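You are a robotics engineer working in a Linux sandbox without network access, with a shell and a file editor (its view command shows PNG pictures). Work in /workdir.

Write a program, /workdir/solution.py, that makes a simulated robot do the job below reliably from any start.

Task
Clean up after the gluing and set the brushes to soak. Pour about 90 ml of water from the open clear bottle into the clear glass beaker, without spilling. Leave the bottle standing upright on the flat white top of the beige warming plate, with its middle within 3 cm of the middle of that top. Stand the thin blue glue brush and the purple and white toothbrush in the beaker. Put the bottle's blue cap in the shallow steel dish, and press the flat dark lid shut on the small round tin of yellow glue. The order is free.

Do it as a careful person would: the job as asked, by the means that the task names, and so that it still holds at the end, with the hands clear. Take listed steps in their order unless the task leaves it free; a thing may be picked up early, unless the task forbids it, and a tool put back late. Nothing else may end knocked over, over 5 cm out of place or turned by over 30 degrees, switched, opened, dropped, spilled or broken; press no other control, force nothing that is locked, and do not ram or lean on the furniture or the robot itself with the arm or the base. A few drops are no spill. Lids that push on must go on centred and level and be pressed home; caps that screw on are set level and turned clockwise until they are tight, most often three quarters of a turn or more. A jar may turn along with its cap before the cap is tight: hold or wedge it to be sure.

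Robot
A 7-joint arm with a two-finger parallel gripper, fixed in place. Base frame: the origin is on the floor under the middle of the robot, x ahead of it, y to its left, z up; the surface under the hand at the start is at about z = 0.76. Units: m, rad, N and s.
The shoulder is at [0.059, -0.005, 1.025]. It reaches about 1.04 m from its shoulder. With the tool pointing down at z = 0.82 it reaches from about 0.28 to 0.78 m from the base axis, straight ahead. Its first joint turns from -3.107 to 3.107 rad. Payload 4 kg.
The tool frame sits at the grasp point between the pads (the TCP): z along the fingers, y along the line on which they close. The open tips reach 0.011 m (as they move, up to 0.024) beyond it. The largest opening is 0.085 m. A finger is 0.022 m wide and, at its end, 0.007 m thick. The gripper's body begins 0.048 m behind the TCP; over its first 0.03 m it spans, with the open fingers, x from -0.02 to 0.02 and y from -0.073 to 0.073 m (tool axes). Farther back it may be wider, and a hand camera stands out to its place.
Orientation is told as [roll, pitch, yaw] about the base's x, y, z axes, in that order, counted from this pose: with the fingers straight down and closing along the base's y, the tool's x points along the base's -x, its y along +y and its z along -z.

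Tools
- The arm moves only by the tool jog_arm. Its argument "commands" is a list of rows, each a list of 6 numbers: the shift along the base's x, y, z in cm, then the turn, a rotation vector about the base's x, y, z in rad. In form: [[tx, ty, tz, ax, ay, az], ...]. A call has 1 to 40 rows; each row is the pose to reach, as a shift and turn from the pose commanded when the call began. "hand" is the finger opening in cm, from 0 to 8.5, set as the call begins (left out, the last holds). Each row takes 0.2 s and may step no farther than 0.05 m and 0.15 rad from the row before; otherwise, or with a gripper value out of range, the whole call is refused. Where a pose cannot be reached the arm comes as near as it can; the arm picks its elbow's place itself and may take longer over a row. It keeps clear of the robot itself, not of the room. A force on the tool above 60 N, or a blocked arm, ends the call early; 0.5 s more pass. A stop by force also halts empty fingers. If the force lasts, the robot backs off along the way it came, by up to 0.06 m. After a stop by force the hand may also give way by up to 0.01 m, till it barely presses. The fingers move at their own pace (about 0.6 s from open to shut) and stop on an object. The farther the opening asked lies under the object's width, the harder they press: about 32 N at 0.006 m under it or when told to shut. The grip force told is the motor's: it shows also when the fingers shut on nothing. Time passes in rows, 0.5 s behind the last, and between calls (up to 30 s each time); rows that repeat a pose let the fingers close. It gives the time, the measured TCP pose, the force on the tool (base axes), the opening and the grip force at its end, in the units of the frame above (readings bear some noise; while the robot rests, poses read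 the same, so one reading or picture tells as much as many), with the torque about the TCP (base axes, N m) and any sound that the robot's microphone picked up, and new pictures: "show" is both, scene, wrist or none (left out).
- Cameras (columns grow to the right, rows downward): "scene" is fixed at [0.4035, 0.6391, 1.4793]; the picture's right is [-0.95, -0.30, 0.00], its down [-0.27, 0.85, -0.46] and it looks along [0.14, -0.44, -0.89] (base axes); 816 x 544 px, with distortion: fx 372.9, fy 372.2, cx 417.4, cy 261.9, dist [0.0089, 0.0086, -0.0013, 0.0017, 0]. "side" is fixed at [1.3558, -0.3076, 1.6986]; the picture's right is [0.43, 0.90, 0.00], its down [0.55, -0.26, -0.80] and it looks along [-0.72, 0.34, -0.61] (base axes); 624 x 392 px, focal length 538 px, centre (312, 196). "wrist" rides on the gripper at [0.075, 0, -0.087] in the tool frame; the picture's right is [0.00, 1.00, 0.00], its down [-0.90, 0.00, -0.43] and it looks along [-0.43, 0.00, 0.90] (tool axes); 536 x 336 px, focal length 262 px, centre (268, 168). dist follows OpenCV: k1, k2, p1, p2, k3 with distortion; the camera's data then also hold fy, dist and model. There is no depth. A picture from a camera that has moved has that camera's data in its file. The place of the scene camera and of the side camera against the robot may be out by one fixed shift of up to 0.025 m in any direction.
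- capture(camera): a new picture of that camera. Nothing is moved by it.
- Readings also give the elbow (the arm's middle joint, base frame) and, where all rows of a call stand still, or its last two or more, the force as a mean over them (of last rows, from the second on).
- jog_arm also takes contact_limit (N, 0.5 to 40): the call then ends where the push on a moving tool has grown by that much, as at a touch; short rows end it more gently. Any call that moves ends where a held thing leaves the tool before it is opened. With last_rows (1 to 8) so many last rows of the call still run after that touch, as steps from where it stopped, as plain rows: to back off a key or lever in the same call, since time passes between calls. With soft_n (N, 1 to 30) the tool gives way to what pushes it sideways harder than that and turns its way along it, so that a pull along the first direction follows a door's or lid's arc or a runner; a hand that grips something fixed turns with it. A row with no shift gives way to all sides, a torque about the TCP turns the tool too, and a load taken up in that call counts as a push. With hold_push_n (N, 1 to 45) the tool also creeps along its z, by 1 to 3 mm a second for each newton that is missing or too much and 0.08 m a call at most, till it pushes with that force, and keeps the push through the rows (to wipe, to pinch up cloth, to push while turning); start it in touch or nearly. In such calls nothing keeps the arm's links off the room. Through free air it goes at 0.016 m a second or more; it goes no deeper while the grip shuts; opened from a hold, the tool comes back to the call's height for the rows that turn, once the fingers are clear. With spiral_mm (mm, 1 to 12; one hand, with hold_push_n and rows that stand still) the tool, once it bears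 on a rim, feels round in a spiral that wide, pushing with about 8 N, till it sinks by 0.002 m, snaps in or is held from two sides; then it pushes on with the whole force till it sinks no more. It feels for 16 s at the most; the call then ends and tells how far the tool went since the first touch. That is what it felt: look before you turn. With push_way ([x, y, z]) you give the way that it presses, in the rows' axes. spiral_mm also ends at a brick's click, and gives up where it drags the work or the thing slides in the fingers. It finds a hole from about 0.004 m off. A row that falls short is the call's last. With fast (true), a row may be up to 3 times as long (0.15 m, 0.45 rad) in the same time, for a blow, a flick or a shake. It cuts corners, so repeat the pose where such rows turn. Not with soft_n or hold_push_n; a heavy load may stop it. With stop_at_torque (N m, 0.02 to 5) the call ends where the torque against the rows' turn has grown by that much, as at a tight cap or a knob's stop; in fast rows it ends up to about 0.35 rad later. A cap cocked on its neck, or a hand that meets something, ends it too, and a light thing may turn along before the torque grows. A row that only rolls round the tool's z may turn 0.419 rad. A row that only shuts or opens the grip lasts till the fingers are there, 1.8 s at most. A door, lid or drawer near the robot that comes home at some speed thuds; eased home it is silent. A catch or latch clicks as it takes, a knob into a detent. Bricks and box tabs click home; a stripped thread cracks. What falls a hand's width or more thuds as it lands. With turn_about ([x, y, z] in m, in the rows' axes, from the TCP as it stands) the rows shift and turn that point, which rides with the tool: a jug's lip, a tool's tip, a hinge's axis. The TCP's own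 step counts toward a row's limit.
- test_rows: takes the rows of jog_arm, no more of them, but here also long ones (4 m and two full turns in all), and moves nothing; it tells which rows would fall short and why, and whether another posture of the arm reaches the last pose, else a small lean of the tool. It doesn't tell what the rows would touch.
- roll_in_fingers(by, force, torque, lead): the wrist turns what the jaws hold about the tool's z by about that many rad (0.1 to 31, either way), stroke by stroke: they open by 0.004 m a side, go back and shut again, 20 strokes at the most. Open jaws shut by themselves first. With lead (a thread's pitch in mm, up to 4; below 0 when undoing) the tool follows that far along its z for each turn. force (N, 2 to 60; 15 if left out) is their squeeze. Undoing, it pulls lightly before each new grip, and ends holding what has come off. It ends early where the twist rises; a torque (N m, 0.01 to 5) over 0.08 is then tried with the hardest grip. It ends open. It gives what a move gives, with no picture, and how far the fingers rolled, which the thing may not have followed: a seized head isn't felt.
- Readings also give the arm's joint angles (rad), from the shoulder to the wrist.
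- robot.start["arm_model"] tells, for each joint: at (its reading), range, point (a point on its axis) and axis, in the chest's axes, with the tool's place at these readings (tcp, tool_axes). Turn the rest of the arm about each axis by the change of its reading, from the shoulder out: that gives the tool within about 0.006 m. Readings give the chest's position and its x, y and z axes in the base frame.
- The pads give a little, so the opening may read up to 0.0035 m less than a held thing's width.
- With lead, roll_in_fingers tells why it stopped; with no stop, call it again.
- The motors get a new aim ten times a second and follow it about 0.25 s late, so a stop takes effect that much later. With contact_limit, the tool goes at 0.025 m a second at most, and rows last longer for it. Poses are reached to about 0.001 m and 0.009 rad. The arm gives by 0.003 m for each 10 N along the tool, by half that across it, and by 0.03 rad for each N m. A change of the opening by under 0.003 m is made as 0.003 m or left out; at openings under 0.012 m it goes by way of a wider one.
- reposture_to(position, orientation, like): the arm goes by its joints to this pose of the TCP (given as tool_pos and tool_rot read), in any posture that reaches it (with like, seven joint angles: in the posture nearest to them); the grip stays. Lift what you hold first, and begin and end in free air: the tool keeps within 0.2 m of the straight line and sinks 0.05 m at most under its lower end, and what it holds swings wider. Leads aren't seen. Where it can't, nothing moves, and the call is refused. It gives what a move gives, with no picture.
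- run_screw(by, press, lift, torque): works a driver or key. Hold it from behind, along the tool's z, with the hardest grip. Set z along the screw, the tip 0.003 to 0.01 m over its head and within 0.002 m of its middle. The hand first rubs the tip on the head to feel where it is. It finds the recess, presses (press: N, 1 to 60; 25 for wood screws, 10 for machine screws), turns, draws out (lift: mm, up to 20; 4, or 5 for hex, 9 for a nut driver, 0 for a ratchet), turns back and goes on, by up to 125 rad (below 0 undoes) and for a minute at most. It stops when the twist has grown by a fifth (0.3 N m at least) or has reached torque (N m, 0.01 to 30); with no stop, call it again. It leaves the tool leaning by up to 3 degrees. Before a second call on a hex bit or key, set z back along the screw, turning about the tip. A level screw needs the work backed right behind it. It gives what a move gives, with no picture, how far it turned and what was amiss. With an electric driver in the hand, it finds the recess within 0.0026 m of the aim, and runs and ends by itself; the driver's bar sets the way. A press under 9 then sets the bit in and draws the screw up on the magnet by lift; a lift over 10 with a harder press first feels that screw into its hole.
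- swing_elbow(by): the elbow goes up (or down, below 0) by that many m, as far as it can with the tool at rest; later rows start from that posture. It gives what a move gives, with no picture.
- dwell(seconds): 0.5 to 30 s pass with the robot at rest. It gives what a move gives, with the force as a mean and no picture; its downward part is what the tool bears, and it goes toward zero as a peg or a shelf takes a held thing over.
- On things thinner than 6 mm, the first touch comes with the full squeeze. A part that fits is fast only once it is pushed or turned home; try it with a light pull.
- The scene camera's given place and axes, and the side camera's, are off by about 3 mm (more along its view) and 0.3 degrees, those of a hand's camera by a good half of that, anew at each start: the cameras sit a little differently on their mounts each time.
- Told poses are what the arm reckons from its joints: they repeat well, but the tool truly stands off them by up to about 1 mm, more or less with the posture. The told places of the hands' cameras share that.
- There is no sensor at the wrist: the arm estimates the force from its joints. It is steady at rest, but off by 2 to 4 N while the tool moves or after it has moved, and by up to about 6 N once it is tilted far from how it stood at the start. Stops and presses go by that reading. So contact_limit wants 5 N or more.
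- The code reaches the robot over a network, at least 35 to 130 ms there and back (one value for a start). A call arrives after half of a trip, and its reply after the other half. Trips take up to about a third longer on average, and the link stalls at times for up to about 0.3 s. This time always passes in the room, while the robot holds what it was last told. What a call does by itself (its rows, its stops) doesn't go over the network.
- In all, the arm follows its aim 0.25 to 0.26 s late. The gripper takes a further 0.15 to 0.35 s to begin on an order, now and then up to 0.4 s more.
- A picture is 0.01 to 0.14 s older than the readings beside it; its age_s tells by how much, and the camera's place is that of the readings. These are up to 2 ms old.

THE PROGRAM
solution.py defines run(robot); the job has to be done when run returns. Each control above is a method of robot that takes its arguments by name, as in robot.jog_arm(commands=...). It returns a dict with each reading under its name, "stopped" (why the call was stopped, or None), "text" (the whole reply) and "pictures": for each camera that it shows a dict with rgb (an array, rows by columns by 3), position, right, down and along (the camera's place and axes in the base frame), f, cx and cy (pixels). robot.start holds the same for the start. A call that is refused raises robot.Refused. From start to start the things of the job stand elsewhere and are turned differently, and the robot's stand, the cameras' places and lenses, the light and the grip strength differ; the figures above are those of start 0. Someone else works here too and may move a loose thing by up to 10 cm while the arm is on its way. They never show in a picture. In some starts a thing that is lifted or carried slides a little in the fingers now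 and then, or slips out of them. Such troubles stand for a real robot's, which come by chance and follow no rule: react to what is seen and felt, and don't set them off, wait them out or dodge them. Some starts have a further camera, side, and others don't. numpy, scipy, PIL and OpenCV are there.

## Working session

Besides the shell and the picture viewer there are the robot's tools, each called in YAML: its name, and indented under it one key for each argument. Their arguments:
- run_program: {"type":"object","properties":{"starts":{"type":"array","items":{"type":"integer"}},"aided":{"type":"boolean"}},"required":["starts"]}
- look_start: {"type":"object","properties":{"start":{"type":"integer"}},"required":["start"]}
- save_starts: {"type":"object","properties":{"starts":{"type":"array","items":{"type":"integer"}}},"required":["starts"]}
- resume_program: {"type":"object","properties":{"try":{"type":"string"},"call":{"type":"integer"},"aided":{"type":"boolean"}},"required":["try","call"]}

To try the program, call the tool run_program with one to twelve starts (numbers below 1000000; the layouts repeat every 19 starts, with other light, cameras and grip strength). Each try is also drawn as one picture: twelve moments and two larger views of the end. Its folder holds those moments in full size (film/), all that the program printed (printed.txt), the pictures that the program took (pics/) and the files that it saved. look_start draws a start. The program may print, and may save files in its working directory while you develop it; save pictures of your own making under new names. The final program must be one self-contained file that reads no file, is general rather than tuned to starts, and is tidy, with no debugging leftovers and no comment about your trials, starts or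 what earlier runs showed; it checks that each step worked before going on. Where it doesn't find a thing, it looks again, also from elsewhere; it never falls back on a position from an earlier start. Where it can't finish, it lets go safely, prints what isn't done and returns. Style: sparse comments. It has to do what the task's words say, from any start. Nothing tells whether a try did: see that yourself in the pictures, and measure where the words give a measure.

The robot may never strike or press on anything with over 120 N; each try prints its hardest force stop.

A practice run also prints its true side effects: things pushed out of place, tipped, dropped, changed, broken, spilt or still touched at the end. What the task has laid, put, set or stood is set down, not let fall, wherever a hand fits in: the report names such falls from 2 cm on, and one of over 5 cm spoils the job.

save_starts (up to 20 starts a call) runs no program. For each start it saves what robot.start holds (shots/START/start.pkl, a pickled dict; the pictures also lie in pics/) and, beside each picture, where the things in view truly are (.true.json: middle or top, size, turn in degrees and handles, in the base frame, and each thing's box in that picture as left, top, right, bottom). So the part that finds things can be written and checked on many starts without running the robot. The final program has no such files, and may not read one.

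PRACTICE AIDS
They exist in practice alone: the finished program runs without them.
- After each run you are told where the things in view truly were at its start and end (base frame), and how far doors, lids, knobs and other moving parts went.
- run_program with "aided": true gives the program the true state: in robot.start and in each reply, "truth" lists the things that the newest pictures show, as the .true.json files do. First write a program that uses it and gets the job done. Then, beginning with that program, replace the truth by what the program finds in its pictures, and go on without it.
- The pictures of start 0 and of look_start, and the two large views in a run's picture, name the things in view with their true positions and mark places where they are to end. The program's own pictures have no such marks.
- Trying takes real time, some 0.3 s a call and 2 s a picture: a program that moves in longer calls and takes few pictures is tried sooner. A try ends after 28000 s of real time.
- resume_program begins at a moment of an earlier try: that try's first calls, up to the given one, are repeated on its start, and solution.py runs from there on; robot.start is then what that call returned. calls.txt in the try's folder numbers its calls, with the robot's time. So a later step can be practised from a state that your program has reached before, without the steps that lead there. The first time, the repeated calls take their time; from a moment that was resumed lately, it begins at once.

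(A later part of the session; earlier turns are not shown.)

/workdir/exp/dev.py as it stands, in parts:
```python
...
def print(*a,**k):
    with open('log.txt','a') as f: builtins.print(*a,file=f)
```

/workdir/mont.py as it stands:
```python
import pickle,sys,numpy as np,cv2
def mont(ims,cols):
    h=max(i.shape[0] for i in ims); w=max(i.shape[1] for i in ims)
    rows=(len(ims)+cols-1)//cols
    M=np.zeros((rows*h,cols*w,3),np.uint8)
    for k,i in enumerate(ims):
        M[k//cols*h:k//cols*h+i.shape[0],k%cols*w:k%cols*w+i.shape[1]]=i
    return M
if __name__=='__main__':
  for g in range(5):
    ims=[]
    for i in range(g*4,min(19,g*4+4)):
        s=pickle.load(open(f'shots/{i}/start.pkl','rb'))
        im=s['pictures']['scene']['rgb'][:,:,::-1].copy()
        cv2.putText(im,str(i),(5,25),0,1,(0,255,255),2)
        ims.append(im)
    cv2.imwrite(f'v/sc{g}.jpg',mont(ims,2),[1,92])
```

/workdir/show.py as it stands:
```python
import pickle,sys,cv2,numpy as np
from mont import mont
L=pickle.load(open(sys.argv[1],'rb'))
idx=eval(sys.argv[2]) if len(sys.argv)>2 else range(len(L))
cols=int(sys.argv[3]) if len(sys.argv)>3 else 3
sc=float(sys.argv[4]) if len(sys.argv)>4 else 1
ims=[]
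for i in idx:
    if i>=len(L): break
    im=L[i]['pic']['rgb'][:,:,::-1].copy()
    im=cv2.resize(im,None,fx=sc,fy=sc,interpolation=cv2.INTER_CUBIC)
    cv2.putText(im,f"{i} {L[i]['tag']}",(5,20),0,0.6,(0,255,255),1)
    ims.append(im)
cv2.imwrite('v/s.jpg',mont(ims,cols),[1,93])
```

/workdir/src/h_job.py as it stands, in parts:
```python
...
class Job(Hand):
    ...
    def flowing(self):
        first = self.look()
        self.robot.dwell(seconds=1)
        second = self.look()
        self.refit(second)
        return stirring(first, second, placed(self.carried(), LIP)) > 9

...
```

run_program:
  starts: [114,115,116,117,118,119,120,121]
  aided: true

```text
start 114: the program ran to its end; ended at 476 s after 261 calls; force stops 0; side effects: none; picture: runs/014_start114/film.png
truly, at the start (base frame, m): rinse bottle middle [0.366, 0.1, 0.828], turned -100.0 degrees; lab beaker middle [0.312, 0.324, 0.807], turned 52.0 degrees; warming plate top [0.547, -0.03, 0.834], turned -90.0 degrees; glue brush middle [0.318, 0.451, 0.766], turned 47.0 degrees; toothbrush middle [0.334, 0.576, 0.765], turned -9.0 degrees; cap middle [0.48, 0.52, 0.773], turned -90.0 degrees; screw dish middle [0.435, 0.4, 0.774], turned -90.0 degrees; tin of ultraviolet glue middle [0.768, 0.264, 0.77], turned -113.0 degrees; cell charger plug middle [0.268, 0.2, 0.865], turned 90.0 degrees
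truly, at the end (base frame, m): rinse bottle middle [0.546, -0.029, 0.902], turned -180.0 degrees; lab beaker middle [0.312, 0.324, 0.807], turned 52.0 degrees; warming plate top [0.547, -0.03, 0.834], turned -90.0 degrees; glue brush middle [0.311, 0.333, 0.825], turned -46.0 degrees; toothbrush middle [0.335, 0.314, 0.847], turned 169.0 degrees; cap middle [0.434, 0.401, 0.782], turned -104.0 degrees; screw dish middle [0.435, 0.4, 0.774], turned -90.0 degrees; tin of ultraviolet glue middle [0.768, 0.264, 0.77], turned -113.0 degrees; cell charger plug middle [0.268, 0.2, 0.865], turned 90.0 degrees; cell charger cord middle [0.353, 0.182, 0.775]; warming plate plug middle [0.268, 0.0, 0.865], turned 90.0 degrees
truly, parts that move: cell charger key slides from 0 (shut) to 2 (open) mm: -0 at the start, -0 to -0 on the way, -0 at the end; warming plate dial turns from -90 (shut) to 90 (open) degrees: -90 at the start, -90 to -90 on the way, -90 at the end; ultraviolet box lid turns from 0 (shut) to 100 (open) degrees: -0 at the start, -0 to -0 on the way, -0 at the end; screen cleaner spray trigger turns from 0 (shut) to 20 (open) degrees: -0 at the start, -0 to -0 on the way, -0 at the end; alcohol dish slides from 0 (shut) to 7 (open) mm: -0 at the start, -0 to -0 on the way, -0 at the end; warming plate key slides from 0 (shut) to 2 (open) mm: -0 at the start, -0 to -0 on the way, -0 at the end; ultraviolet lamp box key slides from 0 (shut) to 2 (open) mm: -0 at the start, -0 to -0 on the way, -0 at the end
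The job is done.

start 115: the program ran to its end; ended at 1082 s after 536 calls; force stops 0; side effects: none; picture: runs/014_start115/film.png
truly, at the start (base frame, m): rinse bottle middle [0.506, 0.276, 0.828], turned -27.0 degrees; lab beaker middle [0.381, 0.263, 0.807], turned -7.0 degrees; warming plate top [0.647, -0.08, 0.834], turned -90.0 degrees; glue brush middle [0.627, 0.471, 0.766], turned 89.0 degrees; toothbrush middle [0.44, 0.49, 0.765], turned 0.0 degrees; cap middle [0.58, 0.47, 0.773], turned -90.0 degrees; screw dish middle [0.421, 0.395, 0.774], turned -166.0 degrees; tin of ultraviolet glue middle [0.86, 0.18, 0.77], turned 72.0 degrees; cell charger plug middle [0.368, 0.15, 0.865], turned 90.0 degrees; warming plate plug middle [0.368, -0.05, 0.865], turned 90.0 degrees; cell charger cord middle [0.453, 0.131, 0.775]; warming plate cord middle [0.458, -0.069, 0.774]
truly, at the end (base frame, m): rinse bottle middle [0.648, -0.082, 0.902], turned -102.0 degrees; lab beaker middle [0.381, 0.263, 0.807], turned -7.0 degrees; warming plate top [0.647, -0.08, 0.834], turned -90.0 degrees; glue brush middle [0.383, 0.255, 0.825], turned 116.0 degrees; toothbrush middle [0.367, 0.282, 0.847], turned -34.0 degrees; cap middle [0.421, 0.394, 0.782], turned -90.0 degrees; screw dish middle [0.421, 0.395, 0.774], turned -166.0 degrees; tin of ultraviolet glue middle [0.86, 0.18, 0.77], turned 72.0 degrees; cell charger plug middle [0.368, 0.15, 0.865], turned 90.0 degrees; cell charger cord middle [0.453, 0.131, 0.775]; warming plate plug middle [0.368, -0.05, 0.865], turned 90.0 degrees
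truly, parts that move: cell charger key slides from 0 (shut) to 2 (open) mm: -0 at the start, -0 to -0 on the way, -0 at the end; ultraviolet box lid turns from 0 (shut) to 100 (open) degrees: -0 at the start, -0 to -0 on the way, -0 at the end; warming plate dial turns from -90 (shut) to 90 (open) degrees: -90 at the start, -90 to -90 on the way, -90 at the end; alcohol dish slides from 0 (shut) to 7 (open) mm: -0 at the start, -0 to -0 on the way, -0 at the end; warming plate key slides from 0 (shut) to 2 (open) mm: -0 at the start, -0 to -0 on the way, -0 at the end; screen cleaner spray trigger turns from 0 (shut) to 20 (open) degrees: -0 at the start, -0 to -0 on the way, -0 at the end; ultraviolet lamp box key slides from 0 (shut) to 2 (open) mm: -0 at the start, -0 to -0 on the way, -0 at the end
Not done: pour the water

start 116: the program ran to its end; ended at 515 s after 267 calls; force stops 0; side effects: none; picture: runs/014_start116/film.png
truly, at the start (base frame, m): rinse bottle middle [0.311, 0.159, 0.828], turned 124.0 degrees; lab beaker middle [0.248, 0.3, 0.807], turned 59.0 degrees; warming plate top [0.497, -0.13, 0.834], turned -90.0 degrees; glue brush middle [0.557, 0.433, 0.766], turned 175.0 degrees; toothbrush middle [0.28, 0.426, 0.765], turned -157.0 degrees; cap middle [0.43, 0.42, 0.773], turned -90.0 degrees; screw dish middle [0.385, 0.3, 0.774], turned -90.0 degrees; tin of ultraviolet glue middle [0.725, 0.34, 0.77], turned -3.0 degrees; cell charger plug middle [0.218, 0.1, 0.865], turned 90.0 degrees; cell charger cord middle [0.303, 0.082, 0.775]; warming plate plug middle [0.218, -0.1, 0.865], turned 90.0 degrees; glue tin lid middle [0.45, 0.19, 0.764], turned -90.0 degrees; tool pot middle [0.555, 0.188,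 0.809], turned -90.0 degrees; cell charger middle [0.497, 0.07, 0.774], turned 90.0 degrees; cell charger key middle [0.548, 0.103, 0.786], slid to -0.0 (shut 0.0, open 0.002); alcohol dish middle [0.56, 0.38, 0.844], slid to -0.0 (shut 0.0, open 0.007)
truly, at the end (base frame, m): rinse bottle middle [0.497, -0.13, 0.902], turned 33.0 degrees; lab beaker middle [0.248, 0.3, 0.807], turned 59.0 degrees; warming plate top [0.497, -0.13, 0.834], turned -90.0 degrees; glue brush middle [0.241, 0.302, 0.825], turned -36.0 degrees; toothbrush middle [0.235, 0.322, 0.847], turned -37.0 degrees; cap middle [0.385, 0.3, 0.782], turned -105.0 degrees; screw dish middle [0.385, 0.3, 0.774], turned -90.0 degrees; tin of ultraviolet glue middle [0.726, 0.34, 0.77], turned -3.0 degrees; cell charger plug middle [0.218, 0.1, 0.865], turned 90.0 degrees; cell charger cord middle [0.303, 0.082, 0.775]; warming plate plug middle [0.218, -0.1, 0.865], turned 90.0 degrees
truly, parts that move: cell charger key slides from 0 (shut) to 2 (open) mm: -0 at the start, -0 to -0 on the way, -0 at the end; alcohol dish slides from 0 (shut) to 7 (open) mm: -0 at the start, -0 to -0 on the way, -0 at the end; warming plate dial turns from -90 (shut) to 90 (open) degrees: -90 at the start, -90 to -90 on the way, -90 at the end; ultraviolet box lid turns from 0 (shut) to 100 (open) degrees: -0 at the start, -0 to -0 on the way, -0 at the end; screen cleaner spray trigger turns from 0 (shut) to 20 (open) degrees: -0 at the start, -0 to -0 on the way, -0 at the end; warming plate key slides from 0 (shut) to 2 (open) mm: -0 at the start, -0 to -0 on the way, -0 at the end; ultraviolet lamp box key slides from 0 (shut) to 2 (open) mm: -0 at the start, -0 to -0 on the way, -0 at the end
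The job is done.

start 117: the program ran to its end; ended at 617 s after 348 calls; force stops 0; side effects: none; picture: runs/014_start117/film.png
truly, at the start (base frame, m): rinse bottle middle [0.4, 0.162, 0.828], turned -140.0 degrees; lab beaker middle [0.269, 0.289, 0.807], turned 74.0 degrees; warming plate top [0.547, -0.13, 0.834], turned -90.0 degrees; glue brush middle [0.543, 0.388, 0.766], turned -85.0 degrees; toothbrush middle [0.34, 0.44, 0.765], turned 0.0 degrees; cap middle [0.48, 0.42, 0.773], turned -90.0 degrees; screw dish middle [0.444, 0.306, 0.774], turned 50.0 degrees; tin of ultraviolet glue middle [0.716, 0.095, 0.77], turned 63.0 degrees; cell charger plug middle [0.268, 0.1, 0.865], turned 90.0 degrees; alcohol dish middle [0.61, 0.38, 0.844], slid to -0.0 (shut 0.0, open 0.007); glue tin lid middle [0.5, 0.19, 0.764], turned -90.0 degrees; cell charger cord middle [0.353, 0.082, 0.775]; tool pot middle [0.605, 0.188, 0.809], turned -90.0 degrees; alcohol dispenser middle [0.61, 0.38, 0.797], turned -90.0 degrees
truly, at the end (base frame, m): rinse bottle middle [0.546, -0.128, 0.902], turned 145.0 degrees; lab beaker middle [0.269, 0.289, 0.807], turned 74.0 degrees; warming plate top [0.547, -0.13, 0.834], turned -90.0 degrees; glue brush middle [0.262, 0.29, 0.825], turned -12.0 degrees; toothbrush middle [0.293, 0.291, 0.847], turned 163.0 degrees; cap middle [0.444, 0.307, 0.782], turned -104.0 degrees; screw dish middle [0.444, 0.306, 0.774], turned 50.0 degrees; tin of ultraviolet glue middle [0.716, 0.095, 0.77], turned 63.0 degrees; cell charger plug middle [0.268, 0.1, 0.865], turned 90.0 degrees; cell charger cord middle [0.353, 0.082, 0.775]; black wiping cloth middle [0.395, 0.552, 0.772], its own corners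 [[0.333, 0.58, 0.764], [0.344, 0.529, 0.782], [0.438, 0.519, 0.791], [0.46, 0.543, 0.76]], 36% lying open
truly, parts that move: alcohol dish slides from 0 (shut) to 7 (open) mm: -0 at the start, -0 to -0 on the way, -0 at the end; cell charger key slides from 0 (shut) to 2 (open) mm: -0 at the start, -0 to -0 on the way, -0 at the end; warming plate key slides from 0 (shut) to 2 (open) mm: -0 at the start, -0 to -0 on the way, -0 at the end; warming plate dial turns from -90 (shut) to 90 (open) degrees: -90 at the start, -90 to -90 on the way, -90 at the end; ultraviolet box lid turns from 0 (shut) to 100 (open) degrees: -0 at the start, -0 to -0 on the way, -0 at the end; ultraviolet lamp box key slides from 0 (shut) to 2 (open) mm: -0 at the start, -0 to -0 on the way, -0 at the end; screen cleaner spray trigger turns from 0 (shut) to 20 (open) degrees: -0 at the start, -0 to -0 on the way, -0 at the end
The job is done.

start 118: the program ran to its end; ended at 567 s after 302 calls; force stops 0; side effects: none; picture: runs/014_start118/film.png
truly, at the start (base frame, m): rinse bottle middle [0.321, 0.047, 0.828], turned -15.0 degrees; lab beaker middle [0.27, 0.392, 0.807], turned -90.0 degrees; warming plate top [0.497, -0.08, 0.834], turned -90.0 degrees; glue brush middle [0.664, 0.204, 0.766], turned -52.0 degrees; toothbrush middle [0.299, 0.495, 0.765], turned 17.0 degrees; cap middle [0.43, 0.47, 0.773], turned -90.0 degrees; screw dish middle [0.329, 0.259, 0.774], turned -54.0 degrees; tin of ultraviolet glue middle [0.721, 0.338, 0.77], turned -163.0 degrees; cell charger plug middle [0.218, 0.15, 0.865], turned 90.0 degrees; cell charger cord middle [0.303, 0.132, 0.775]; warming plate plug middle [0.218, -0.05, 0.865], turned 90.0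 degrees; glue tin lid middle [0.45, 0.24, 0.764], turned -90.0 degrees
truly, at the end (base frame, m): rinse bottle middle [0.498, -0.08, 0.902], turned -90.0 degrees; lab beaker middle [0.27, 0.392, 0.807], turned -90.0 degrees; warming plate top [0.497, -0.08, 0.834], turned -90.0 degrees; glue brush middle [0.265, 0.396, 0.824], turned -17.0 degrees; toothbrush middle [0.246, 0.386, 0.848], turned -15.0 degrees; cap middle [0.33, 0.258, 0.782], turned -60.0 degrees; screw dish middle [0.329, 0.259, 0.774], turned -54.0 degrees; tin of ultraviolet glue middle [0.722, 0.337, 0.77], turned -163.0 degrees; cell charger plug middle [0.218, 0.15, 0.865], turned 90.0 degrees; cell charger cord middle [0.303, 0.132, 0.775]; black wiping cloth middle [0.345, 0.602, 0.772], its own corners [[0.283, 0.63, 0.764], [0.294, 0.579, 0.782], [0.388, 0.569, 0.791], [0.41, 0.593, 0.76]], 36% lying open; alcohol dish middle [0.56, 0.43, 0.844], slid to -0.0 (shut 0.0, open 0.007)
truly, parts that move: alcohol dish slides from 0 (shut) to 7 (open) mm: -0 at the start, -0 to -0 on the way, -0 at the end; cell charger key slides from 0 (shut) to 2 (open) mm: -0 at the start, -0 to -0 on the way, -0 at the end; warming plate key slides from 0 (shut) to 2 (open) mm: -0 at the start, -0 to -0 on the way, -0 at the end; warming plate dial turns from -90 (shut) to 90 (open) degrees: -90 at the start, -90 to -90 on the way, -90 at the end; ultraviolet box lid turns from 0 (shut) to 100 (open) degrees: -0 at the start, -0 to -0 on the way, -0 at the end; ultraviolet lamp box key slides from 0 (shut) to 2 (open) mm: -0 at the start, -0 to -0 on the way, -0 at the end; screen cleaner spray trigger turns from 0 (shut) to 20 (open) degrees: -0 at the start, -0 to -0 on the way, -0 at the end
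The job is done.

start 119: the program ran to its end; ended at 709 s after 402 calls; force stops 0; side effects: none; picture: runs/014_start119/film.png
truly, at the start (base frame, m): rinse bottle middle [0.264, 0.294, 0.828], turned 59.0 degrees; lab beaker middle [0.253, 0.394, 0.807], turned 179.0 degrees; warming plate top [0.497, -0.03, 0.834], turned -90.0 degrees; glue brush middle [0.475, 0.57, 0.766], turned -88.0 degrees; toothbrush middle [0.269, 0.552, 0.765], turned -144.0 degrees; cap middle [0.43, 0.52, 0.773], turned -90.0 degrees; screw dish middle [0.385, 0.4, 0.774], turned -90.0 degrees; tin of ultraviolet glue middle [0.643, 0.516, 0.77], turned -144.0 degrees; cell charger plug middle [0.218, 0.2, 0.865], turned 90.0 degrees; cell charger cord middle [0.303, 0.182, 0.775]; glue tin lid middle [0.45, 0.29, 0.764], turned -90.0 degrees; warming plate plug middle [0.218, 0.0, 0.865], turned 90.0 degrees; tool pot middle [0.555, 0.288, 0.809], turned -90.0 degrees
truly, at the end (base frame, m): rinse bottle middle [0.499, -0.029, 0.902], turned -30.0 degrees; lab beaker middle [0.253, 0.394, 0.807], turned 179.0 degrees; warming plate top [0.497, -0.03, 0.834], turned -90.0 degrees; glue brush middle [0.246, 0.401, 0.825], turned -17.0 degrees; toothbrush middle [0.227, 0.392, 0.848], turned -17.0 degrees; cap middle [0.386, 0.399, 0.782], turned -105.0 degrees; screw dish middle [0.385, 0.4, 0.774], turned -90.0 degrees; tin of ultraviolet glue middle [0.643, 0.516, 0.77], turned -143.0 degrees; cell charger plug middle [0.218, 0.2, 0.865], turned 90.0 degrees; cell charger cord middle [0.303, 0.182, 0.775]; warming plate plug middle [0.218, 0.0, 0.865], turned 90.0 degrees
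truly, parts that move: cell charger key slides from 0 (shut) to 2 (open) mm: -0 at the start, -0 to -0 on the way, -0 at the end; alcohol dish slides from 0 (shut) to 7 (open) mm: -0 at the start, -0 to -0 on the way, -0 at the end; warming plate dial turns from -90 (shut) to 90 (open) degrees: -90 at the start, -90 to -90 on the way, -90 at the end; ultraviolet box lid turns from 0 (shut) to 100 (open) degrees: -0 at the start, -0 to -0 on the way, -0 at the end; screen cleaner spray trigger turns from 0 (shut) to 20 (open) degrees: -0 at the start, -0 to -0 on the way, -0 at the end; warming plate key slides from 0 (shut) to 2 (open) mm: -0 at the start, -0 to -0 on the way, -0 at the end; ultraviolet lamp box key slides from 0 (shut) to 2 (open) mm: -0 at the start, -0 to -0 on the way, -0 at the end
The job is done.

start 120: the program ran to its end; ended at 572 s after 283 calls; force stops 0; side effects: none; picture: runs/014_start120/film.png
truly, at the start (base frame, m): rinse bottle middle [0.452, 0.37, 0.828], turned -175.0 degrees; lab beaker middle [0.219, 0.595, 0.807], turned -72.0 degrees; warming plate top [0.497, -0.08, 0.834], turned -90.0 degrees; glue brush middle [0.64, 0.461, 0.766], turned -103.0 degrees; toothbrush middle [0.286, 0.479, 0.765], turned 5.0 degrees; cap middle [0.43, 0.47, 0.773], turned -90.0 degrees; screw dish middle [0.344, 0.362, 0.774], turned 173.0 degrees; tin of ultraviolet glue middle [0.658, 0.191, 0.77], turned -89.0 degrees; cell charger plug middle [0.218, 0.15, 0.865], turned 90.0 degrees
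truly, at the end (base frame, m): rinse bottle middle [0.497, -0.081, 0.902], turned 118.0 degrees; lab beaker middle [0.219, 0.595, 0.807], turned -72.0 degrees; warming plate top [0.497, -0.08, 0.834], turned -90.0 degrees; glue brush middle [0.226, 0.589, 0.824], turned 176.0 degrees; toothbrush middle [0.242, 0.602, 0.848], turned 176.0 degrees; cap middle [0.344, 0.363, 0.782], turned -90.0 degrees; screw dish middle [0.344, 0.362, 0.774], turned 173.0 degrees; tin of ultraviolet glue middle [0.658, 0.191, 0.77], turned -89.0 degrees; black wiping cloth middle [0.345, 0.602, 0.772], its own corners [[0.283, 0.63, 0.764], [0.294, 0.579, 0.782], [0.388, 0.569, 0.791], [0.41, 0.593, 0.76]], 36% lying open; teal screwdriver middle [0.349, 0.805, 0.768], turned 13.0 degrees
truly, parts that move: alcohol dish slides from 0 (shut) to 7 (open) mm: -0 at the start, -0 to -0 on the way, -0 at the end; cell charger key slides from 0 (shut) to 2 (open) mm: -0 at the start, -0 to -0 on the way, -0 at the end; warming plate dial turns from -90 (shut) to 90 (open) degrees: -90 at the start, -90 to -90 on the way, -90 at the end; ultraviolet box lid turns from 0 (shut) to 100 (open) degrees: -0 at the start, -0 to -0 on the way, -0 at the end; warming plate key slides from 0 (shut) to 2 (open) mm: -0 at the start, -0 to -0 on the way, -0 at the end; screen cleaner spray trigger turns from 0 (shut) to 20 (open) degrees: -0 at the start, -0 to -0 on the way, -0 at the end; ultraviolet lamp box key slides from 0 (shut) to 2 (open) mm: -0 at the start, -0 to -0 on the way, -0 at the end
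The job is done.

start 121: the program ran to its end; ended at 518 s after 292 calls; force stops 0; side effects: none; picture: runs/014_start121/film.png
truly, at the start (base frame, m): rinse bottle middle [0.303, -0.398, 0.828], turned -129.0 degrees; lab beaker middle [0.272, -0.188, 0.807], turned -107.0 degrees; warming plate top [0.547, -0.53, 0.834], turned -90.0 degrees; glue brush middle [0.589, -0.134, 0.766], turned -17.0 degrees; toothbrush middle [0.34, 0.04, 0.765], turned 0.0 degrees; cap middle [0.48, 0.02, 0.773], turned -90.0 degrees; screw dish middle [0.435, -0.1, 0.774], turned -90.0 degrees; tin of ultraviolet glue middle [0.771, 0.025, 0.77], turned -119.0 degrees; cell charger plug middle [0.268, -0.3, 0.865], turned 90.0 degrees; warming plate plug middle [0.268, -0.5, 0.865], turned 90.0 degrees; cell charger cord middle [0.353, -0.318, 0.775]
truly, at the end (base frame, m): rinse bottle middle [0.545, -0.529, 0.902], turned -6.0 degrees; lab beaker middle [0.272, -0.188, 0.807], turned -107.0 degrees; warming plate top [0.547, -0.53, 0.834], turned -90.0 degrees; glue brush middle [0.264, -0.192, 0.825], turned 43.0 degrees; toothbrush middle [0.26, -0.213, 0.847], turned 43.0 degrees; cap middle [0.434, -0.1, 0.782], turned -105.0 degrees; screw dish middle [0.435, -0.1, 0.774], turned -90.0 degrees; tin of ultraviolet glue middle [0.771, 0.025, 0.77], turned -119.0 degrees; cell charger plug middle [0.268, -0.3, 0.865], turned 90.0 degrees; cell charger cord middle [0.353, -0.318, 0.775]; black wiping cloth middle [0.395, 0.153, 0.772], its own corners [[0.333, 0.18, 0.764], [0.344, 0.129, 0.782], [0.438, 0.119, 0.791], [0.46, 0.143, 0.76]], 36% lying open; warming plate plug middle [0.268, -0.5, 0.865], turned 90.0 degrees; alcohol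 dish middle [0.61, -0.02, 0.844], slid to -0.0 (shut 0.0, open 0.007)
truly, parts that move: alcohol dish slides from 0 (shut) to 7 (open) mm: -0 at the start, -0 to -0 on the way, -0 at the end; cell charger key slides from 0 (shut) to 2 (open) mm: -0 at the start, -0 to -0 on the way, -0 at the end; warming plate key slides from 0 (shut) to 2 (open) mm: -0 at the start, -0 to -0 on the way, -0 at the end; flex cable end turns from -100 (shut) to 100 (open) degrees: -0 at the start, -0 to -0 on the way, -0 at the end; warming plate dial turns from -90 (shut) to 90 (open) degrees: -90 at the start, -90 to -90 on the way, -90 at the end; screen cleaner spray trigger turns from 0 (shut) to 20 (open) degrees: -0 at the start, -0 to -0 on the way, -0 at the end; ultraviolet lamp box key slides from 0 (shut) to 2 (open) mm: -0 at the start, -0 to -0 on the way, -0 at the end
The job is done.
```

```bash
cd /workdir && cat > lg.sh <<'E'
#!/bin/bash
# lg.sh run start : compact log
python3 - "$@" <<'P'
import sys,re
w=int(sys.argv[3]) if len(sys.argv)>3 else 200; buf=''
for l in open(f'/workdir/runs/{sys.argv[1]}_start{sys.argv[2]}/log.txt'):
    l=l.rstrip().replace('np.float64','')
    if re.match(r'  (held .* bottle|plan|-> (True|False))|.* (enough_poured|bottle_parked|cap_stowed|tin_shut|soaking) [\d.]+$',l): continue
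    m=re.match(r'  tilt (\S+) (\S+) left (\S+)',l)
    if m: buf+=f' {m[2]}'+('' if m[3]=='None' else f'(L{float(m[3]):.0f})'); continue
    m=re.match(r'   (stirring|gauge|find_standing) (\d+) (\S+)',l)
    if m: buf+=f':{m[3]}' if m[1]=='stirring' else f' {m[1][:1].upper()}[{m[2]}]={m[3]}'; continue
    m=re.match(r'  detect (\d+) (.*) \d+ True .* moved (\S+) err (.*)',l)
    if m and m[3] in '0 1 2 3 4 None'.split(): continue
    if buf: print('  ',buf); buf=''
    print(re.sub(r'the force on the tool changed.*','',l)[:w])
P
E
for s in 114 115 116 117 118 119 120 121; do echo == $s; ./lg.sh 014 $s | grep -E "G\[|: [a-z]+ [a-z]+ " | cut -c1-400; done
```

```text
== 114
    57.3 61.9:1.7 65.3:2.5 67.9:2.2 70.1:2.0 71.8:1.4 73.5:1.4 75.1:2.2 76.6:3.1 78.1:3.6 79.6:1.4 81.1:1.4 82.7:2.1 84.2:17.9 92.0(L134) 28.6(L134) G[51]=72.5 89.6(L62) 94.3(L62) 28.6(L62) G[53]=84.0
== 115
pour the water: the bottle doesn't stay where it was seen
pour the water: the bottle doesn't stay where it was seen
pour the water: the bottle doesn't stay where it was seen
shut the tin: the lid doesn't go over the tin's rim
pour the water: a brush stands in the way
pour the water: a brush stands in the way
pour the water: a brush stands in the way
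Not done: pour the water
== 116
    57.3 61.9:1.8 65.3:2.0 67.9:1.8 70.1:1.6 71.8:2.1 73.5:1.8 75.1:2.3 76.6:1.9 78.1:3.4 79.6:1.3 81.1:1.4 82.7:16.1 89.6(L149) 28.6(L149) G[49]=61.5 88.0(L77) 93.6(L77) 28.6(L77) G[51]=92.0
== 117
    57.3 61.9:1.5 65.3:2.1 67.9:1.5 70.1:1.6 71.8:1.7 73.5:1.7 75.1:1.5 76.6:1.4 78.1:1.7 79.6:1.6 81.1:1.3 82.7:1.3 84.2:8.8 85.8:30.9 94.8(L119) 28.6(L119) G[53]=93.5
shut the tin: the lid doesn't go over the tin's rim
== 118
    61.9:1.5 65.3:1.6 67.9:1.6 70.1:1.4 71.8:1.6 73.5:1.6 75.1:1.5 76.6:2.7 78.1:2.0 79.6:2.1 81.1:1.4 82.7:54.0 89.6(L149) 28.6(L149) G[49]=71.0 88.0(L77) 91.9(L77) 28.6(L77) G[51]=83.5
shut the tin: the arm was stopped on its way
== 119
  jog 93.6 to [0.2647 0.2932 0.878 ] at [0.2644, 0.2935, 0.8787] load z 0.8104 F [-2.1, -0.6, -2.1] 0.0562 2.1 stopped in row 7: the held thing left the tool; the commande
pour the water: the arm was stopped on its way
   :1.7 75.1:1.5 76.6:1.2 78.1:1.2 79.6:1.8 81.1:1.6 82.7:22.0 89.6(L149) 28.6(L149) G[57]=67.5 88.0(L77) 92.5(L77) 28.6(L77) G[59]=83.5
shut the tin: the lid doesn't go over the tin's rim
  jog 424.8 to [0.4506 0.2899 0.8338] at [0.4504, 0.2901, 0.9705] load z 0.9467 F [0.2, -0.2, -3.5] 0.0118 0.1 stopped in row 5: the held thing left the tool; the commande : thud
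== 120
    57.3 61.9:2.0 65.3:1.7 67.9:2.0 70.1:1.5 71.8:1.9 73.5:1.8 75.1:1.6 76.6:1.3 78.1:2.6 79.6:1.7 81.1:1.6 82.7:1.7 84.2:8.3 85.8:41.1 94.8(L119) 28.6(L119) G[53]=83.0 92.0(L47) 95.2(L47) 28.6(L47) G[55]=85.5
== 121
    57.3 61.9:2.5 65.3:2.1 67.9:1.9 70.1:2.0 71.8:1.9 73.5:2.6 75.1:2.1 76.6:1.9 78.1:1.9 79.6:1.7 81.1:1.5 82.7:1.3 84.2:2.3 85.8:54.6 94.8(L119) 28.6(L119) G[53]=78.0 92.0(L47) 96.2(L47) 28.6(L47) G[55]=80.5 93.3(L40) 97.1(L40) 28.6(L40) G[57]=84.5
```

```bash
cd /workdir && for s in 115 119; do echo == $s; ./lg.sh 014 $s 190 | cut -c1-200; done
```

```text
== 115
look round survey 0.0
   mount_error 19 [-2.  -0.  -1.1]
pour the water pour 48.4
  detect 20 bottle 1 False False moved False err False
  detect 27 bottle 1 False False moved False err False
  detect 34 bottle 1 False False moved False err False
  detect 41 bottle 1 False False moved False err False
pour the water: the bottle doesn't stay where it was seen
pour the water pour 222.5
  detect 48 bottle 1 False False moved False err False
  detect 55 bottle 1 False False moved False err False
  detect 62 bottle 1 False False moved False err False
  detect 69 bottle 1 False False moved False err False
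pour the water: the bottle doesn't stay where it was seen
pour the water pour 388.6
  detect 76 bottle 1 False False moved False err False
  detect 83 bottle 1 False False moved False err False
  detect 90 bottle 1 False False moved False err False
  detect 97 bottle 1 False False moved False err False
pour the water: the bottle doesn't stay where it was seen
  detect 99 bottle 2 False False moved False err False
park the bottle park_bottle 565.2
  jog 612.7 to [ 0.6452 -0.083   0.8942] at [0.6456, -0.0834, 0.9031] load z 0.8349 F [-1.4, 3.4, -2.0] 0.068 30.4 stopped in row 10: 
put the cap in the dish stow_cap 625.6
  held 113 cap true-exp (tool mm) [ 0.2 -0.7  0.2] 0.0468 31.2
  jog 656.9 to [0.4203 0.3946 0.7919] at [0.4202, 0.3942, 0.8012] load z 0.7693 F [-1.4, 0.7, -0.5] 0.0468 30.9 stopped in row 10: 
shut the tin shut_tin 669.1
  held 117 lid true-exp (tool mm) [ 1.4 -0.3  0. ] 0.0632 30.9
  refit 117 True [0.2 0.1 0. ] [0. 0. 0.]
  jog 707.6 to [0.8573 0.1774 0.7933] at [0.8577, 0.1777, 0.801] load z 0.7789 F [-3.4, -0.9, -3.3] 0.0632 31.2 stopped in row 7: 
  jog 712.7 to [0.8593 0.1776 0.7937] at [0.8593, 0.1777, 0.8013] load z 0.7792 F [-1.2, 3.0, 1.4] 0.0632 30.9 stopped in row 7: 
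  jog 717.9 to [0.8579 0.179  0.7929] at [0.8584, 0.1787, 0.8022] load z 0.7801 F [-0.6, 2.0, -0.3] 0.0632 30.6 stopped in row 8: 
  jog 722.9 to [0.8576 0.1798 0.7932] at [0.8571, 0.1801, 0.8026] load z 0.7805 F [-1.5, 1.3, 0.0] 0.0632 30.8 stopped in row 6: 
  jog 727.8 to [0.8561 0.1779 0.7928] at [0.856, 0.178, 0.802] load z 0.7799 F [-0.9, 0.2, 1.1] 0.0632 31.0 stopped in row 7: 
  jog 733.0 to [0.8562 0.1768 0.7927] at [0.856, 0.1765, 0.8006] load z 0.7785 F [-1.2, 1.6, 1.1] 0.0632 30.8 stopped in row 6: 
  jog 738.4 to [0.8584 0.1767 0.7936] at [0.8588, 0.1769, 0.8013] load z 0.7792 F [-1.4, 1.7, -0.2] 0.0632 30.7 stopped in row 9: 
  jog 743.8 to [0.8604 0.1773 0.7939] at [0.8613, 0.1776, 0.8014] load z 0.7793 F [-1.4, 1.8, -1.0] 0.0632 30.6 stopped in row 8: 
  jog 748.7 to [0.86   0.1799 0.7931] at [0.8596, 0.1797, 0.8018] load z 0.7797 F [-0.3, 0.8, 1.7] 0.0632 30.9 stopped in row 6: 
  jog 753.8 to [0.858  0.1806 0.7929] at [0.8584, 0.1811, 0.8022] load z 0.7801 F [-1.4, 1.3, 0.4] 0.0632 30.7 stopped in row 7: 
  jog 759.0 to [0.8572 0.1804 0.7941] at [0.8571, 0.1799, 0.8022] load z 0.7801 F [0.2, 3.0, -0.6] 0.0632 30.9 stopped in row 7: 
  jog 763.9 to [0.8558 0.1795 0.7932] at [0.8559, 0.1795, 0.8025] load z 0.7804 F [-1.1, 2.9, -0.3] 0.0632 31.6 stopped in row 6: 
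  jog 768.9 to [0.8551 0.178  0.7933] at [0.8551, 0.1781, 0.8023] load z 0.7802 F [-2.5, 2.2, -2.0] 0.0632 30.3 stopped in row 7: 
  jog 774.1 to [0.8554 0.1768 0.7929] at [0.8552, 0.1764, 0.8014] load z 0.7793 F [0.0, 2.1, 0.6] 0.0632 30.3 stopped in row 7: 
  jog 779.3 to [0.8565 0.1747 0.7935] at [0.8561, 0.1755, 0.8015] load z 0.7794 F [0.7, 3.0, -0.2] 0.0632 30.6 stopped in row 8: 
  jog 784.3 to [0.8587 0.1752 0.7936] at [0.8589, 0.1746, 0.8014] load z 0.7793 F [-0.7, 1.4, 0.8] 0.0632 31.0 stopped in row 6: 
  jog 789.6 to [0.8596 0.1762 0.7934] at [0.8592, 0.1763, 0.8014] load z 0.7793 F [-0.3, 2.5, 0.7] 0.0632 31.3 stopped in row 8: 
shut the tin: the lid doesn't go over the tin's rim
  jog 808.5 to [0.5983 0.2416 0.7741] at [0.598, 0.2413, 0.7825] load z 0.7604 F [-0.1, 1.9, -0.3] 0.0632 31.0 stopped in row 11: 
shut the tin shut_tin 814.6
  held 119 lid true-exp (tool mm) [ 1.1 -0.2  0.6] 0.0632 31.0
  refit 119 True [ 0.2 -0.   0.3] [0. 0. 0.]
  jog 849.1 to [0.8559 0.177  0.793 ] at [0.8559, 0.177, 0.8018] load z 0.7797 F [-1.0, 0.5, 0.1] 0.0632 30.8 stopped in row 7: 
  jog 854.3 to [0.8573 0.1772 0.7934] at [0.8574, 0.1769, 0.8019] load z 0.7798 F [-1.8, 1.6, 1.8] 0.0632 31.2 stopped in row 7: 
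  jog 859.8 to [0.8563 0.1782 0.7936] at [0.8567, 0.1786, 0.7963] load z 0.7742 F [-2.0, 0.3, 2.0] 0.0632 30.4
  jog 861.6 to [0.8563 0.1782 0.7846] at [0.857, 0.1787, 0.7957] load z 0.7736 F [-5.7, 0.1, 9.1] 0.0632 30.9
  jog 885.9 to [0.8545 0.1781 0.7899] at [0.8559, 0.1784, 0.807] load z None F [-7.0, 0.4, 17.1] 0.0 21.3  : snap
stand the glue brush in the beaker soak 892.7
  held 124 glue brush true-exp (tool mm) [1.1 0.1 1.3] 0.012 30.6
  held 125 glue brush true-exp (tool mm) [ 1.  -0.6  1.1] 0.012 31.0
  jog 931.5 to [0.3874 0.2479 0.9004] at [0.3882, 0.2479, 0.9004] load z 0.8956 F [0.3, 2.5, 0.7] 0.012 31.0
    F[127]=0.98
stand the toothbrush in the beaker soak 948.5
  held 129 toothbrush true-exp (tool mm) [-4.5  0.  -1. ] 0.0137 30.5
  held 130 toothbrush true-exp (tool mm) [-3.8  0.4 -1.5] 0.0137 30.7
  jog 986.6 to [0.3773 0.2908 0.9345] at [0.3775, 0.2912, 0.9346] load z 0.9361 F [-0.7, 2.0, 0.3] 0.0137 30.7
    F[132]=0.97
pour the water pour 1004.5
pour the water: a brush stands in the way
pour the water pour 1004.5
pour the water: a brush stands in the way
    F[140]=0.98 F[142]=0.98
pour the water pour 1030.6
pour the water: a brush stands in the way
    F[150]=0.98 F[152]=0.98 F[160]=0.98 F[162]=0.98
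Not done: pour the water
== 119
look round survey 0.0
   mount_error 19 [-0.8  2.8 -3.7]
pour the water pour 44.1
  jog 93.6 to [0.2647 0.2932 0.878 ] at [0.2644, 0.2935, 0.8787] load z 0.8104 F [-2.1, -0.6, -2.1] 0.0562 2.1 stopped in row 7: the held thing left the tool; the commande
pour the water: the arm was stopped on its way
pour the water pour 98.9
  detect 27 bottle 6 True [0.2594 0.2942] moved 5 err [ 0.4 -0.8]
  refit 31 True [-3.8  0.1 -1.7] [0.    0.061 0.   ]
    57.3 61.9:1.4 65.3:1.4 67.9:1.3 70.1:1.6 71.8:1.5 73.5
  refit 44 True [-2.3  0.  -1. ] [0.    0.059 0.   ]
   :1.7 75.1:1.5 76.6:1.2 78.1:1.2 79.6:1.8 81.1:1.6 82.7:22.0 89.6(L149) 28.6(L149) G[57]=67.5 88.0(L77) 92.5(L77) 28.6(L77) G[59]=83.5
park the bottle park_bottle 232.8
  refit 60 True [-5.5  0.3 -1.5] [0.    0.071 0.   ]
  jog 243.8 to [ 0.4982 -0.0321  0.9001] at [0.4984, -0.0322, 0.9093] load z 0.8352 F [0.7, -0.1, -6.1] 0.0673 42.1 stopped in row 10: 
put the cap in the dish stow_cap 256.3
  held 64 cap true-exp (tool mm) [0.7 0.8 0.6] 0.0459 42.9
  jog 286.9 to [0.385  0.3996 0.7914] at [0.3848, 0.3993, 0.8005] load z 0.7691 F [0.6, 0.6, -2.6] 0.0459 42.9 stopped in row 11: 
shut the tin shut_tin 298.5
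  held 68 lid true-exp (tool mm) [-2.1  1.3  2.4] 0.0625 40.0
  refit 68 True [-1.4 -0.1  0.6] [0. 0. 0.]
  jog 335.5 to [0.6432 0.5163 0.7942] at [0.6434, 0.5166, 0.8012] load z 0.7774 F [-2.6, -0.3, -1.3] 0.0622 39.8 stopped in row 8: 
  jog 340.5 to [0.6444 0.5171 0.795 ] at [0.6444, 0.517, 0.8054] load z 0.7816 F [-3.4, -0.3, -2.7] 0.0622 40.1 stopped in row 8: 
  jog 345.3 to [0.6439 0.5176 0.7954] at [0.6437, 0.5172, 0.8029] load z 0.7791 F [-1.5, -0.4, -0.7] 0.0622 39.4 stopped in row 7: 
  jog 350.1 to [0.6424 0.5174 0.7947] at [0.6429, 0.5181, 0.8039] load z 0.7801 F [-1.1, -1.4, -0.3] 0.0622 38.8 stopped in row 7: 
  jog 355.2 to [0.6415 0.5171 0.7952] at [0.6414, 0.5162, 0.8019] load z 0.7781 F [-0.6, -1.2, -1.7] 0.0622 39.7 stopped in row 8: 
  jog 359.8 to [0.6426 0.5144 0.7946] at [0.6423, 0.515, 0.8061] load z 0.7823 F [0.4, 1.6, -2.6] 0.0622 39.6 stopped in row 6: 
  jog 364.4 to [0.6437 0.5158 0.7953] at [0.6435, 0.5156, 0.8058] load z 0.782 F [0.6, 2.1, -1.4] 0.0622 39.9 stopped in row 6: 
  jog 369.4 to [0.6452 0.5167 0.7953] at [0.6456, 0.5169, 0.8056] load z 0.7818 F [-1.2, 1.8, -1.1] 0.0622 39.7 stopped in row 7: 
  jog 374.1 to [0.646  0.5185 0.7947] at [0.6459, 0.5184, 0.8055] load z 0.7817 F [-0.5, -0.8, -2.6] 0.0622 39.2 stopped in row 6: 
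  jog 378.6 to [0.6435 0.5195 0.7948] at [0.6435, 0.5195, 0.8054] load z 0.7816 F [-1.4, -0.4, -2.5] 0.0622 39.6 stopped in row 6: 
  jog 383.3 to [0.6423 0.5195 0.7943] at [0.6424, 0.5193, 0.8056] load z 0.7818 F [-1.4, 0.2, -1.5] 0.0622 39.6 stopped in row 6: 
  jog 387.9 to [0.6404 0.5177 0.7948] at [0.6404, 0.5185, 0.806] load z 0.7822 F [-0.8, 0.2, -1.7] 0.0622 39.8 stopped in row 6: 
  jog 392.3 to [0.6401 0.5171 0.7946] at [0.6397, 0.5168, 0.8059] load z 0.7821 F [-0.5, -2.5, -2.0] 0.0622 39.7 stopped in row 5: 
  jog 397.0 to [0.6403 0.5148 0.7953] at [0.6409, 0.5148, 0.8056] load z 0.7818 F [-1.3, -1.9, -1.6] 0.0622 39.6 stopped in row 6: 
  jog 401.6 to [0.6429 0.5139 0.7955] at [0.6424, 0.5132, 0.8058] load z 0.782 F [0.6, -1.6, -1.5] 0.0622 39.8 stopped in row 6: 
  jog 406.3 to [0.644  0.5139 0.7956] at [0.6442, 0.5141, 0.8057] load z 0.7819 F [-0.1, -0.1, -0.7] 0.0622 39.7 stopped in row 6: 
  jog 411.0 to [0.6452 0.5151 0.7951] at [0.6449, 0.5157, 0.8058] load z 0.782 F [-0.3, -1.6, -1.2] 0.0622 40.1 stopped in row 6: 
shut the tin: the lid doesn't go over the tin's rim
  jog 424.8 to [0.4506 0.2899 0.8338] at [0.4504, 0.2901, 0.9705] load z 0.9467 F [0.2, -0.2, -3.5] 0.0118 0.1 stopped in row 5: the held thing left the tool; the commande : thud
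  detect 70 lid 2 False False moved False err False
shut the tin shut_tin 435.1
  held 78 lid true-exp (tool mm) [-1.7  0.3  2.6] 0.0622 39.7
  refit 78 True [-1.1 -0.2  2.6] [0. 0. 0.]
  jog 486.9 to [0.6415 0.5158 0.7956] at [0.6417, 0.5162, 0.8005] load z 0.7752 F [-2.8, -1.6, 4.3] 0.0622 39.8
  jog 488.6 to [0.6415 0.5158 0.7866] at [0.6416, 0.5165, 0.7991] load z 0.7738 F [-5.6, -4.4, 13.0] 0.0622 40.0  : snap
stand the glue brush in the beaker soak 499.5
  jog 538.5 to [0.4343 0.5444 0.7791] at [0.4342, 0.5438, 0.7871] load z 0.7659 F [-1.4, 1.6, -3.1] 0.0118 43.2 stopped in row 12: 
  held 83 glue brush true-exp (tool mm) [ 0.3 -0.3  0.1] 0.0118 42.9
  held 84 glue brush true-exp (tool mm) [-1.3 -0.1  1.9] 0.0118 42.8
  jog 589.5 to [0.2589 0.3915 0.8887] at [0.2588, 0.3915, 0.8888] load z 0.9013 F [-1.7, 0.1, -3.5] 0.0118 42.5
    F[86]=0.98
stand the toothbrush in the beaker soak 609.9
  held 88 toothbrush true-exp (tool mm) [-4.5  0.4  3. ] 0.0137 43.2
  held 89 toothbrush true-exp (tool mm) [-4.9  0.   2. ] 0.0137 42.9
  jog 663.1 to [0.2471 0.38   0.9186] at [0.2471, 0.38, 0.9185] load z 0.9432 F [-1.4, -0.7, -1.9] 0.0137 42.9
    F[91]=0.99 F[99]=0.96 F[101]=0.99
The job is done.
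```

```bash
cd /workdir && for s in 114 116 117 118 120 121; do echo == $s; ./lg.sh 014 $s 190 | sed -n '/shut the tin shut_tin/,/stand the glue/p' | sed -E 's/jog [0-9.]+ to \[[^]]*\] at/at/; s/ F \[.*\]//' | cut -c1-130; done; cat t24.py
```

```text
== 114
shut the tin shut_tin 270.8
  held 62 lid true-exp (tool mm) [-0.5 -0.1  2.8] 0.062 21.8
  refit 62 True [-0.3 -0.2  1.3] [0. 0. 0.]
  at [0.7673, 0.2618, 0.7998] load z 0.7758 0.062 22.0
  at [0.7673, 0.2619, 0.7986] load z 0.7746 0.062 22.0  : snap
stand the glue brush in the beaker soak 326.6
== 116
shut the tin shut_tin 280.6
  held 60 lid true-exp (tool mm) [-0.7 -1.1 -0.3] 0.0633 23.8
  refit 60 True [-2.1  0.8  1.7] [0. 0. 0.]
  at [0.724, 0.3385, 0.8017] load z 0.7766 0.0633 24.1 stopped in row 9: 
  at [0.7244, 0.3387, 0.8012] load z 0.7761 0.0633 24.0
  at [0.7241, 0.3388, 0.8045] load z None 0.0 14.8  : snap
stand the glue brush in the beaker soak 352.1
== 117
shut the tin shut_tin 262.9
  held 62 lid true-exp (tool mm) [ 1.6 -0.2  0.6] 0.0632 27.0
  refit 62 True [1.  0.2 0.5] [0. 0. 0.]
  at [0.7153, 0.0917, 0.8031] load z 0.7802 0.0632 26.7 stopped in row 7: 
  at [0.7168, 0.0919, 0.803] load z 0.7801 0.0632 27.0 stopped in row 6: 
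  at [0.7162, 0.0923, 0.803] load z 0.7801 0.0632 26.6 stopped in row 6: 
  at [0.7145, 0.0921, 0.8027] load z 0.7798 0.0632 26.3 stopped in row 6: 
  at [0.7145, 0.0924, 0.8023] load z 0.7794 0.0632 26.9 stopped in row 7: 
  at [0.7145, 0.0902, 0.8028] load z 0.7799 0.0632 27.2 stopped in row 6: 
  at [0.7151, 0.0906, 0.803] load z 0.7801 0.0632 26.4 stopped in row 7: 
  at [0.7175, 0.0916, 0.8033] load z 0.7804 0.0632 26.6 stopped in row 6: 
  at [0.718, 0.093, 0.8032] load z 0.7803 0.0632 26.2 stopped in row 7: 
  at [0.7167, 0.0938, 0.8029] load z 0.78 0.0632 26.5 stopped in row 6: 
  at [0.7141, 0.094, 0.8029] load z 0.78 0.0632 26.8 stopped in row 6: 
  at [0.7137, 0.0927, 0.803] load z 0.7801 0.0632 26.8 stopped in row 7: 
  at [0.7127, 0.091, 0.8027] load z 0.7798 0.0632 27.1 stopped in row 6: 
  at [0.7132, 0.0902, 0.8026] load z 0.7797 0.0632 27.2 stopped in row 7: 
  at [0.7144, 0.0887, 0.8028] load z 0.7799 0.0632 27.1 stopped in row 7: 
  at [0.7164, 0.0887, 0.803] load z 0.7801 0.0632 27.0 stopped in row 7: 
  at [0.7178, 0.0905, 0.8028] load z 0.7799 0.0632 27.2 stopped in row 7: 
shut the tin: the lid doesn't go over the tin's rim
  at [0.4986, 0.1929, 0.7826] load z 0.7597 0.0632 26.4 stopped in row 11: 
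shut the tin shut_tin 410.8
  held 64 lid true-exp (tool mm) [1.7 0.  0.4] 0.0632 26.7
  refit 64 True [1.3 0.4 0.8] [0. 0. 0.]
  at [0.7139, 0.0933, 0.7974] load z 0.7744 0.0632 27.2
  at [0.7141, 0.0931, 0.7963] load z 0.7733 0.0632 26.2  : snap
stand the glue brush in the beaker soak 460.1
== 118
shut the tin shut_tin 272.2
shut the tin: the arm was stopped on its way
  detect 61 lid 2 False False moved False err False
shut the tin shut_tin 306.4
  detect 67 lid 6 True [0.4884 0.2735] moved 10 err [ 1.4 -5.5]
  detect 68 lid 1 True [0.4874 0.2784] moved 5 err [ 0.4 -0.6]
  held 69 lid true-exp (tool mm) [ 2.  -0.3  0.4] 0.0624 35.9
  refit 69 True [-0.1  0.1  0.3] [0. 0. 0.]
  at [0.7209, 0.3335, 0.797] load z 0.7738 0.0624 35.3 stopped in row 9: 
  at [0.7212, 0.3335, 0.7957] load z 0.7725 0.0624 36.0  : snap
stand the glue brush in the beaker soak 376.0
== 120
shut the tin shut_tin 283.9
  held 64 lid true-exp (tool mm) [ 0.6 -0.   0.4] 0.0633 42.8
  refit 64 True [-0.2 -0.3  0.5] [0. 0. 0.]
  at [0.6583, 0.1876, 0.7974] load z 0.774 0.0633 43.2
  at [0.658, 0.1878, 0.7962] load z 0.7728 0.0633 42.6  : snap
stand the glue brush in the beaker soak 344.8
== 121
shut the tin shut_tin 286.4
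  held 66 lid true-exp (tool mm) [ 1.5 -0.4  0.1] 0.0634 31.6
  refit 66 True [ 0.5 -0.2  0.5] [0. 0. 0.]
  at [0.7679, 0.025, 0.7974] load z 0.7743 0.0634 32.3 stopped in row 9: 
  at [0.7687, 0.0251, 0.796] load z 0.773 0.0634 31.8  : snap
stand the glue brush in the beaker soak 330.7
from lib import *
from mont import mont
ims=[]
for a in sys.argv[1:]:
    s,i=a.split(':'); l=log(s)[int(i)]; v=l['v']; name=l['load']; r=(fit_lid if name=='lid' else fit_bottle)(v,l['pose'],l['held']) or l['held']
    im=cv2.resize((255*(v.rgb[...,::-1]/255)**.7).astype(np.uint8),None,fx=1.8,fy=1.8,interpolation=cv2.INTER_CUBIC)
    for h,c in ((l['held'],(0,0,255)),(r,(0,255,0))):
        p=compose(l['pose'],h); o=silhouette(v,p,*ROUND[name][:2]) if name=='lid' else placed(p,np.r_[circle(.0155,.136,72),circle(.0184,.136,72)])
        for q in v.pixels(o)[::2]: cv2.circle(im,tuple(np.round((q+.5)*1.8-.5).astype(int)),1,c,-1)
    ims.append(im)
cv2.imwrite('v/s.jpg',mont(ims,2),[1,93])
```

```bash
cd /workdir && sed -n '/shut the tin shut_tin/,/stand the glue/p' runs/014_start118/log.txt | cut -c1-260 | head -20; awk '$2>272 && $2<310' runs/014_start118/calls.txt | tr '\n' ';'; python3 show.py runs/014_start118/log.pkl "[59,60,61,68]" 2 1.1
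```

```text
shut the tin shut_tin 272.2
  plan 281.7 192 q [ 0.7  0.3 -0.   1.4  0.3  1.4 -1.6] [np.float64(0.656), np.float64(0.077)] 0.2
  detect 59 lid 1 True [0.45   0.2393] moved 1 err [-0.  -0.7]
shut the tin: the arm was stopped on its way
  -> False
shut the tin tin_shut 299.4
  plan 304.7 8 q [ 0.4  0.8 -0.   0.7 -0.   1.6  0.1] [np.float64(0.475), np.float64(0.111)] 0.1
  detect 61 lid 2 False False moved False err False
  -> False
shut the tin shut_tin 306.4
  detect 67 lid 6 True [0.4884 0.2735] moved 10 err [ 1.4 -5.5]
  plan 329.3 213 q [ 0.9  0.3 -0.   1.6  0.6  1.1 -1.4] [np.float64(0.534), np.float64(0.052)] 0.2
  detect 68 lid 1 True [0.4874 0.2784] moved 5 err [ 0.4 -0.6]
  plan 351.5 15 q [ 0.1  0.7 -0.   0.8 -0.5  1.3  1.2] [np.float64(0.721), np.float64(0.109)] 0.3
  held 69 lid true-exp (tool mm) [ 2.  -0.3  0.4] 0.0624 35.9
  detect 69 tin 1 True [0.7218 0.3359] moved 1 err [ 0.8 -2.1]
  refit 69 True [-0.1  0.1  0.3] [0. 0. 0.]
  jog 360.8 to [0.7208 0.3334 0.7943] at [0.7209, 0.3335, 0.797] load z 0.7738 F [0.5, 0.7, 0.1] 0.0624 35.3 stopped in row 9: the force on the tool changed by as much a 
  jog 362.5 to [0.7209 0.3335 0.788 ] at [0.7212, 0.3335, 0.7957] load z 0.7725 F [-3.9, -1.9, 9.4] 0.0624 36.0  : snap
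  -> True
155 272.2 s jog_arm;156 272.3 s capture;157 276.6 s jog_arm;158 281.7 s reposture_to;159 283.9 s jog_arm;160 284.0 s capture;161 285.8 s jog_arm;162 289.2 s jog_arm;163 291.3 s jog_arm;164 292.5 s jog_arm;165 294.7 s jog_arm;166 296.6 s reposture_to;167 299.4 s jog_arm;168 304.7 s reposture_to;169 304.8 s capture;170 306.4 s jog_arm;171 306.4 s capture;
```

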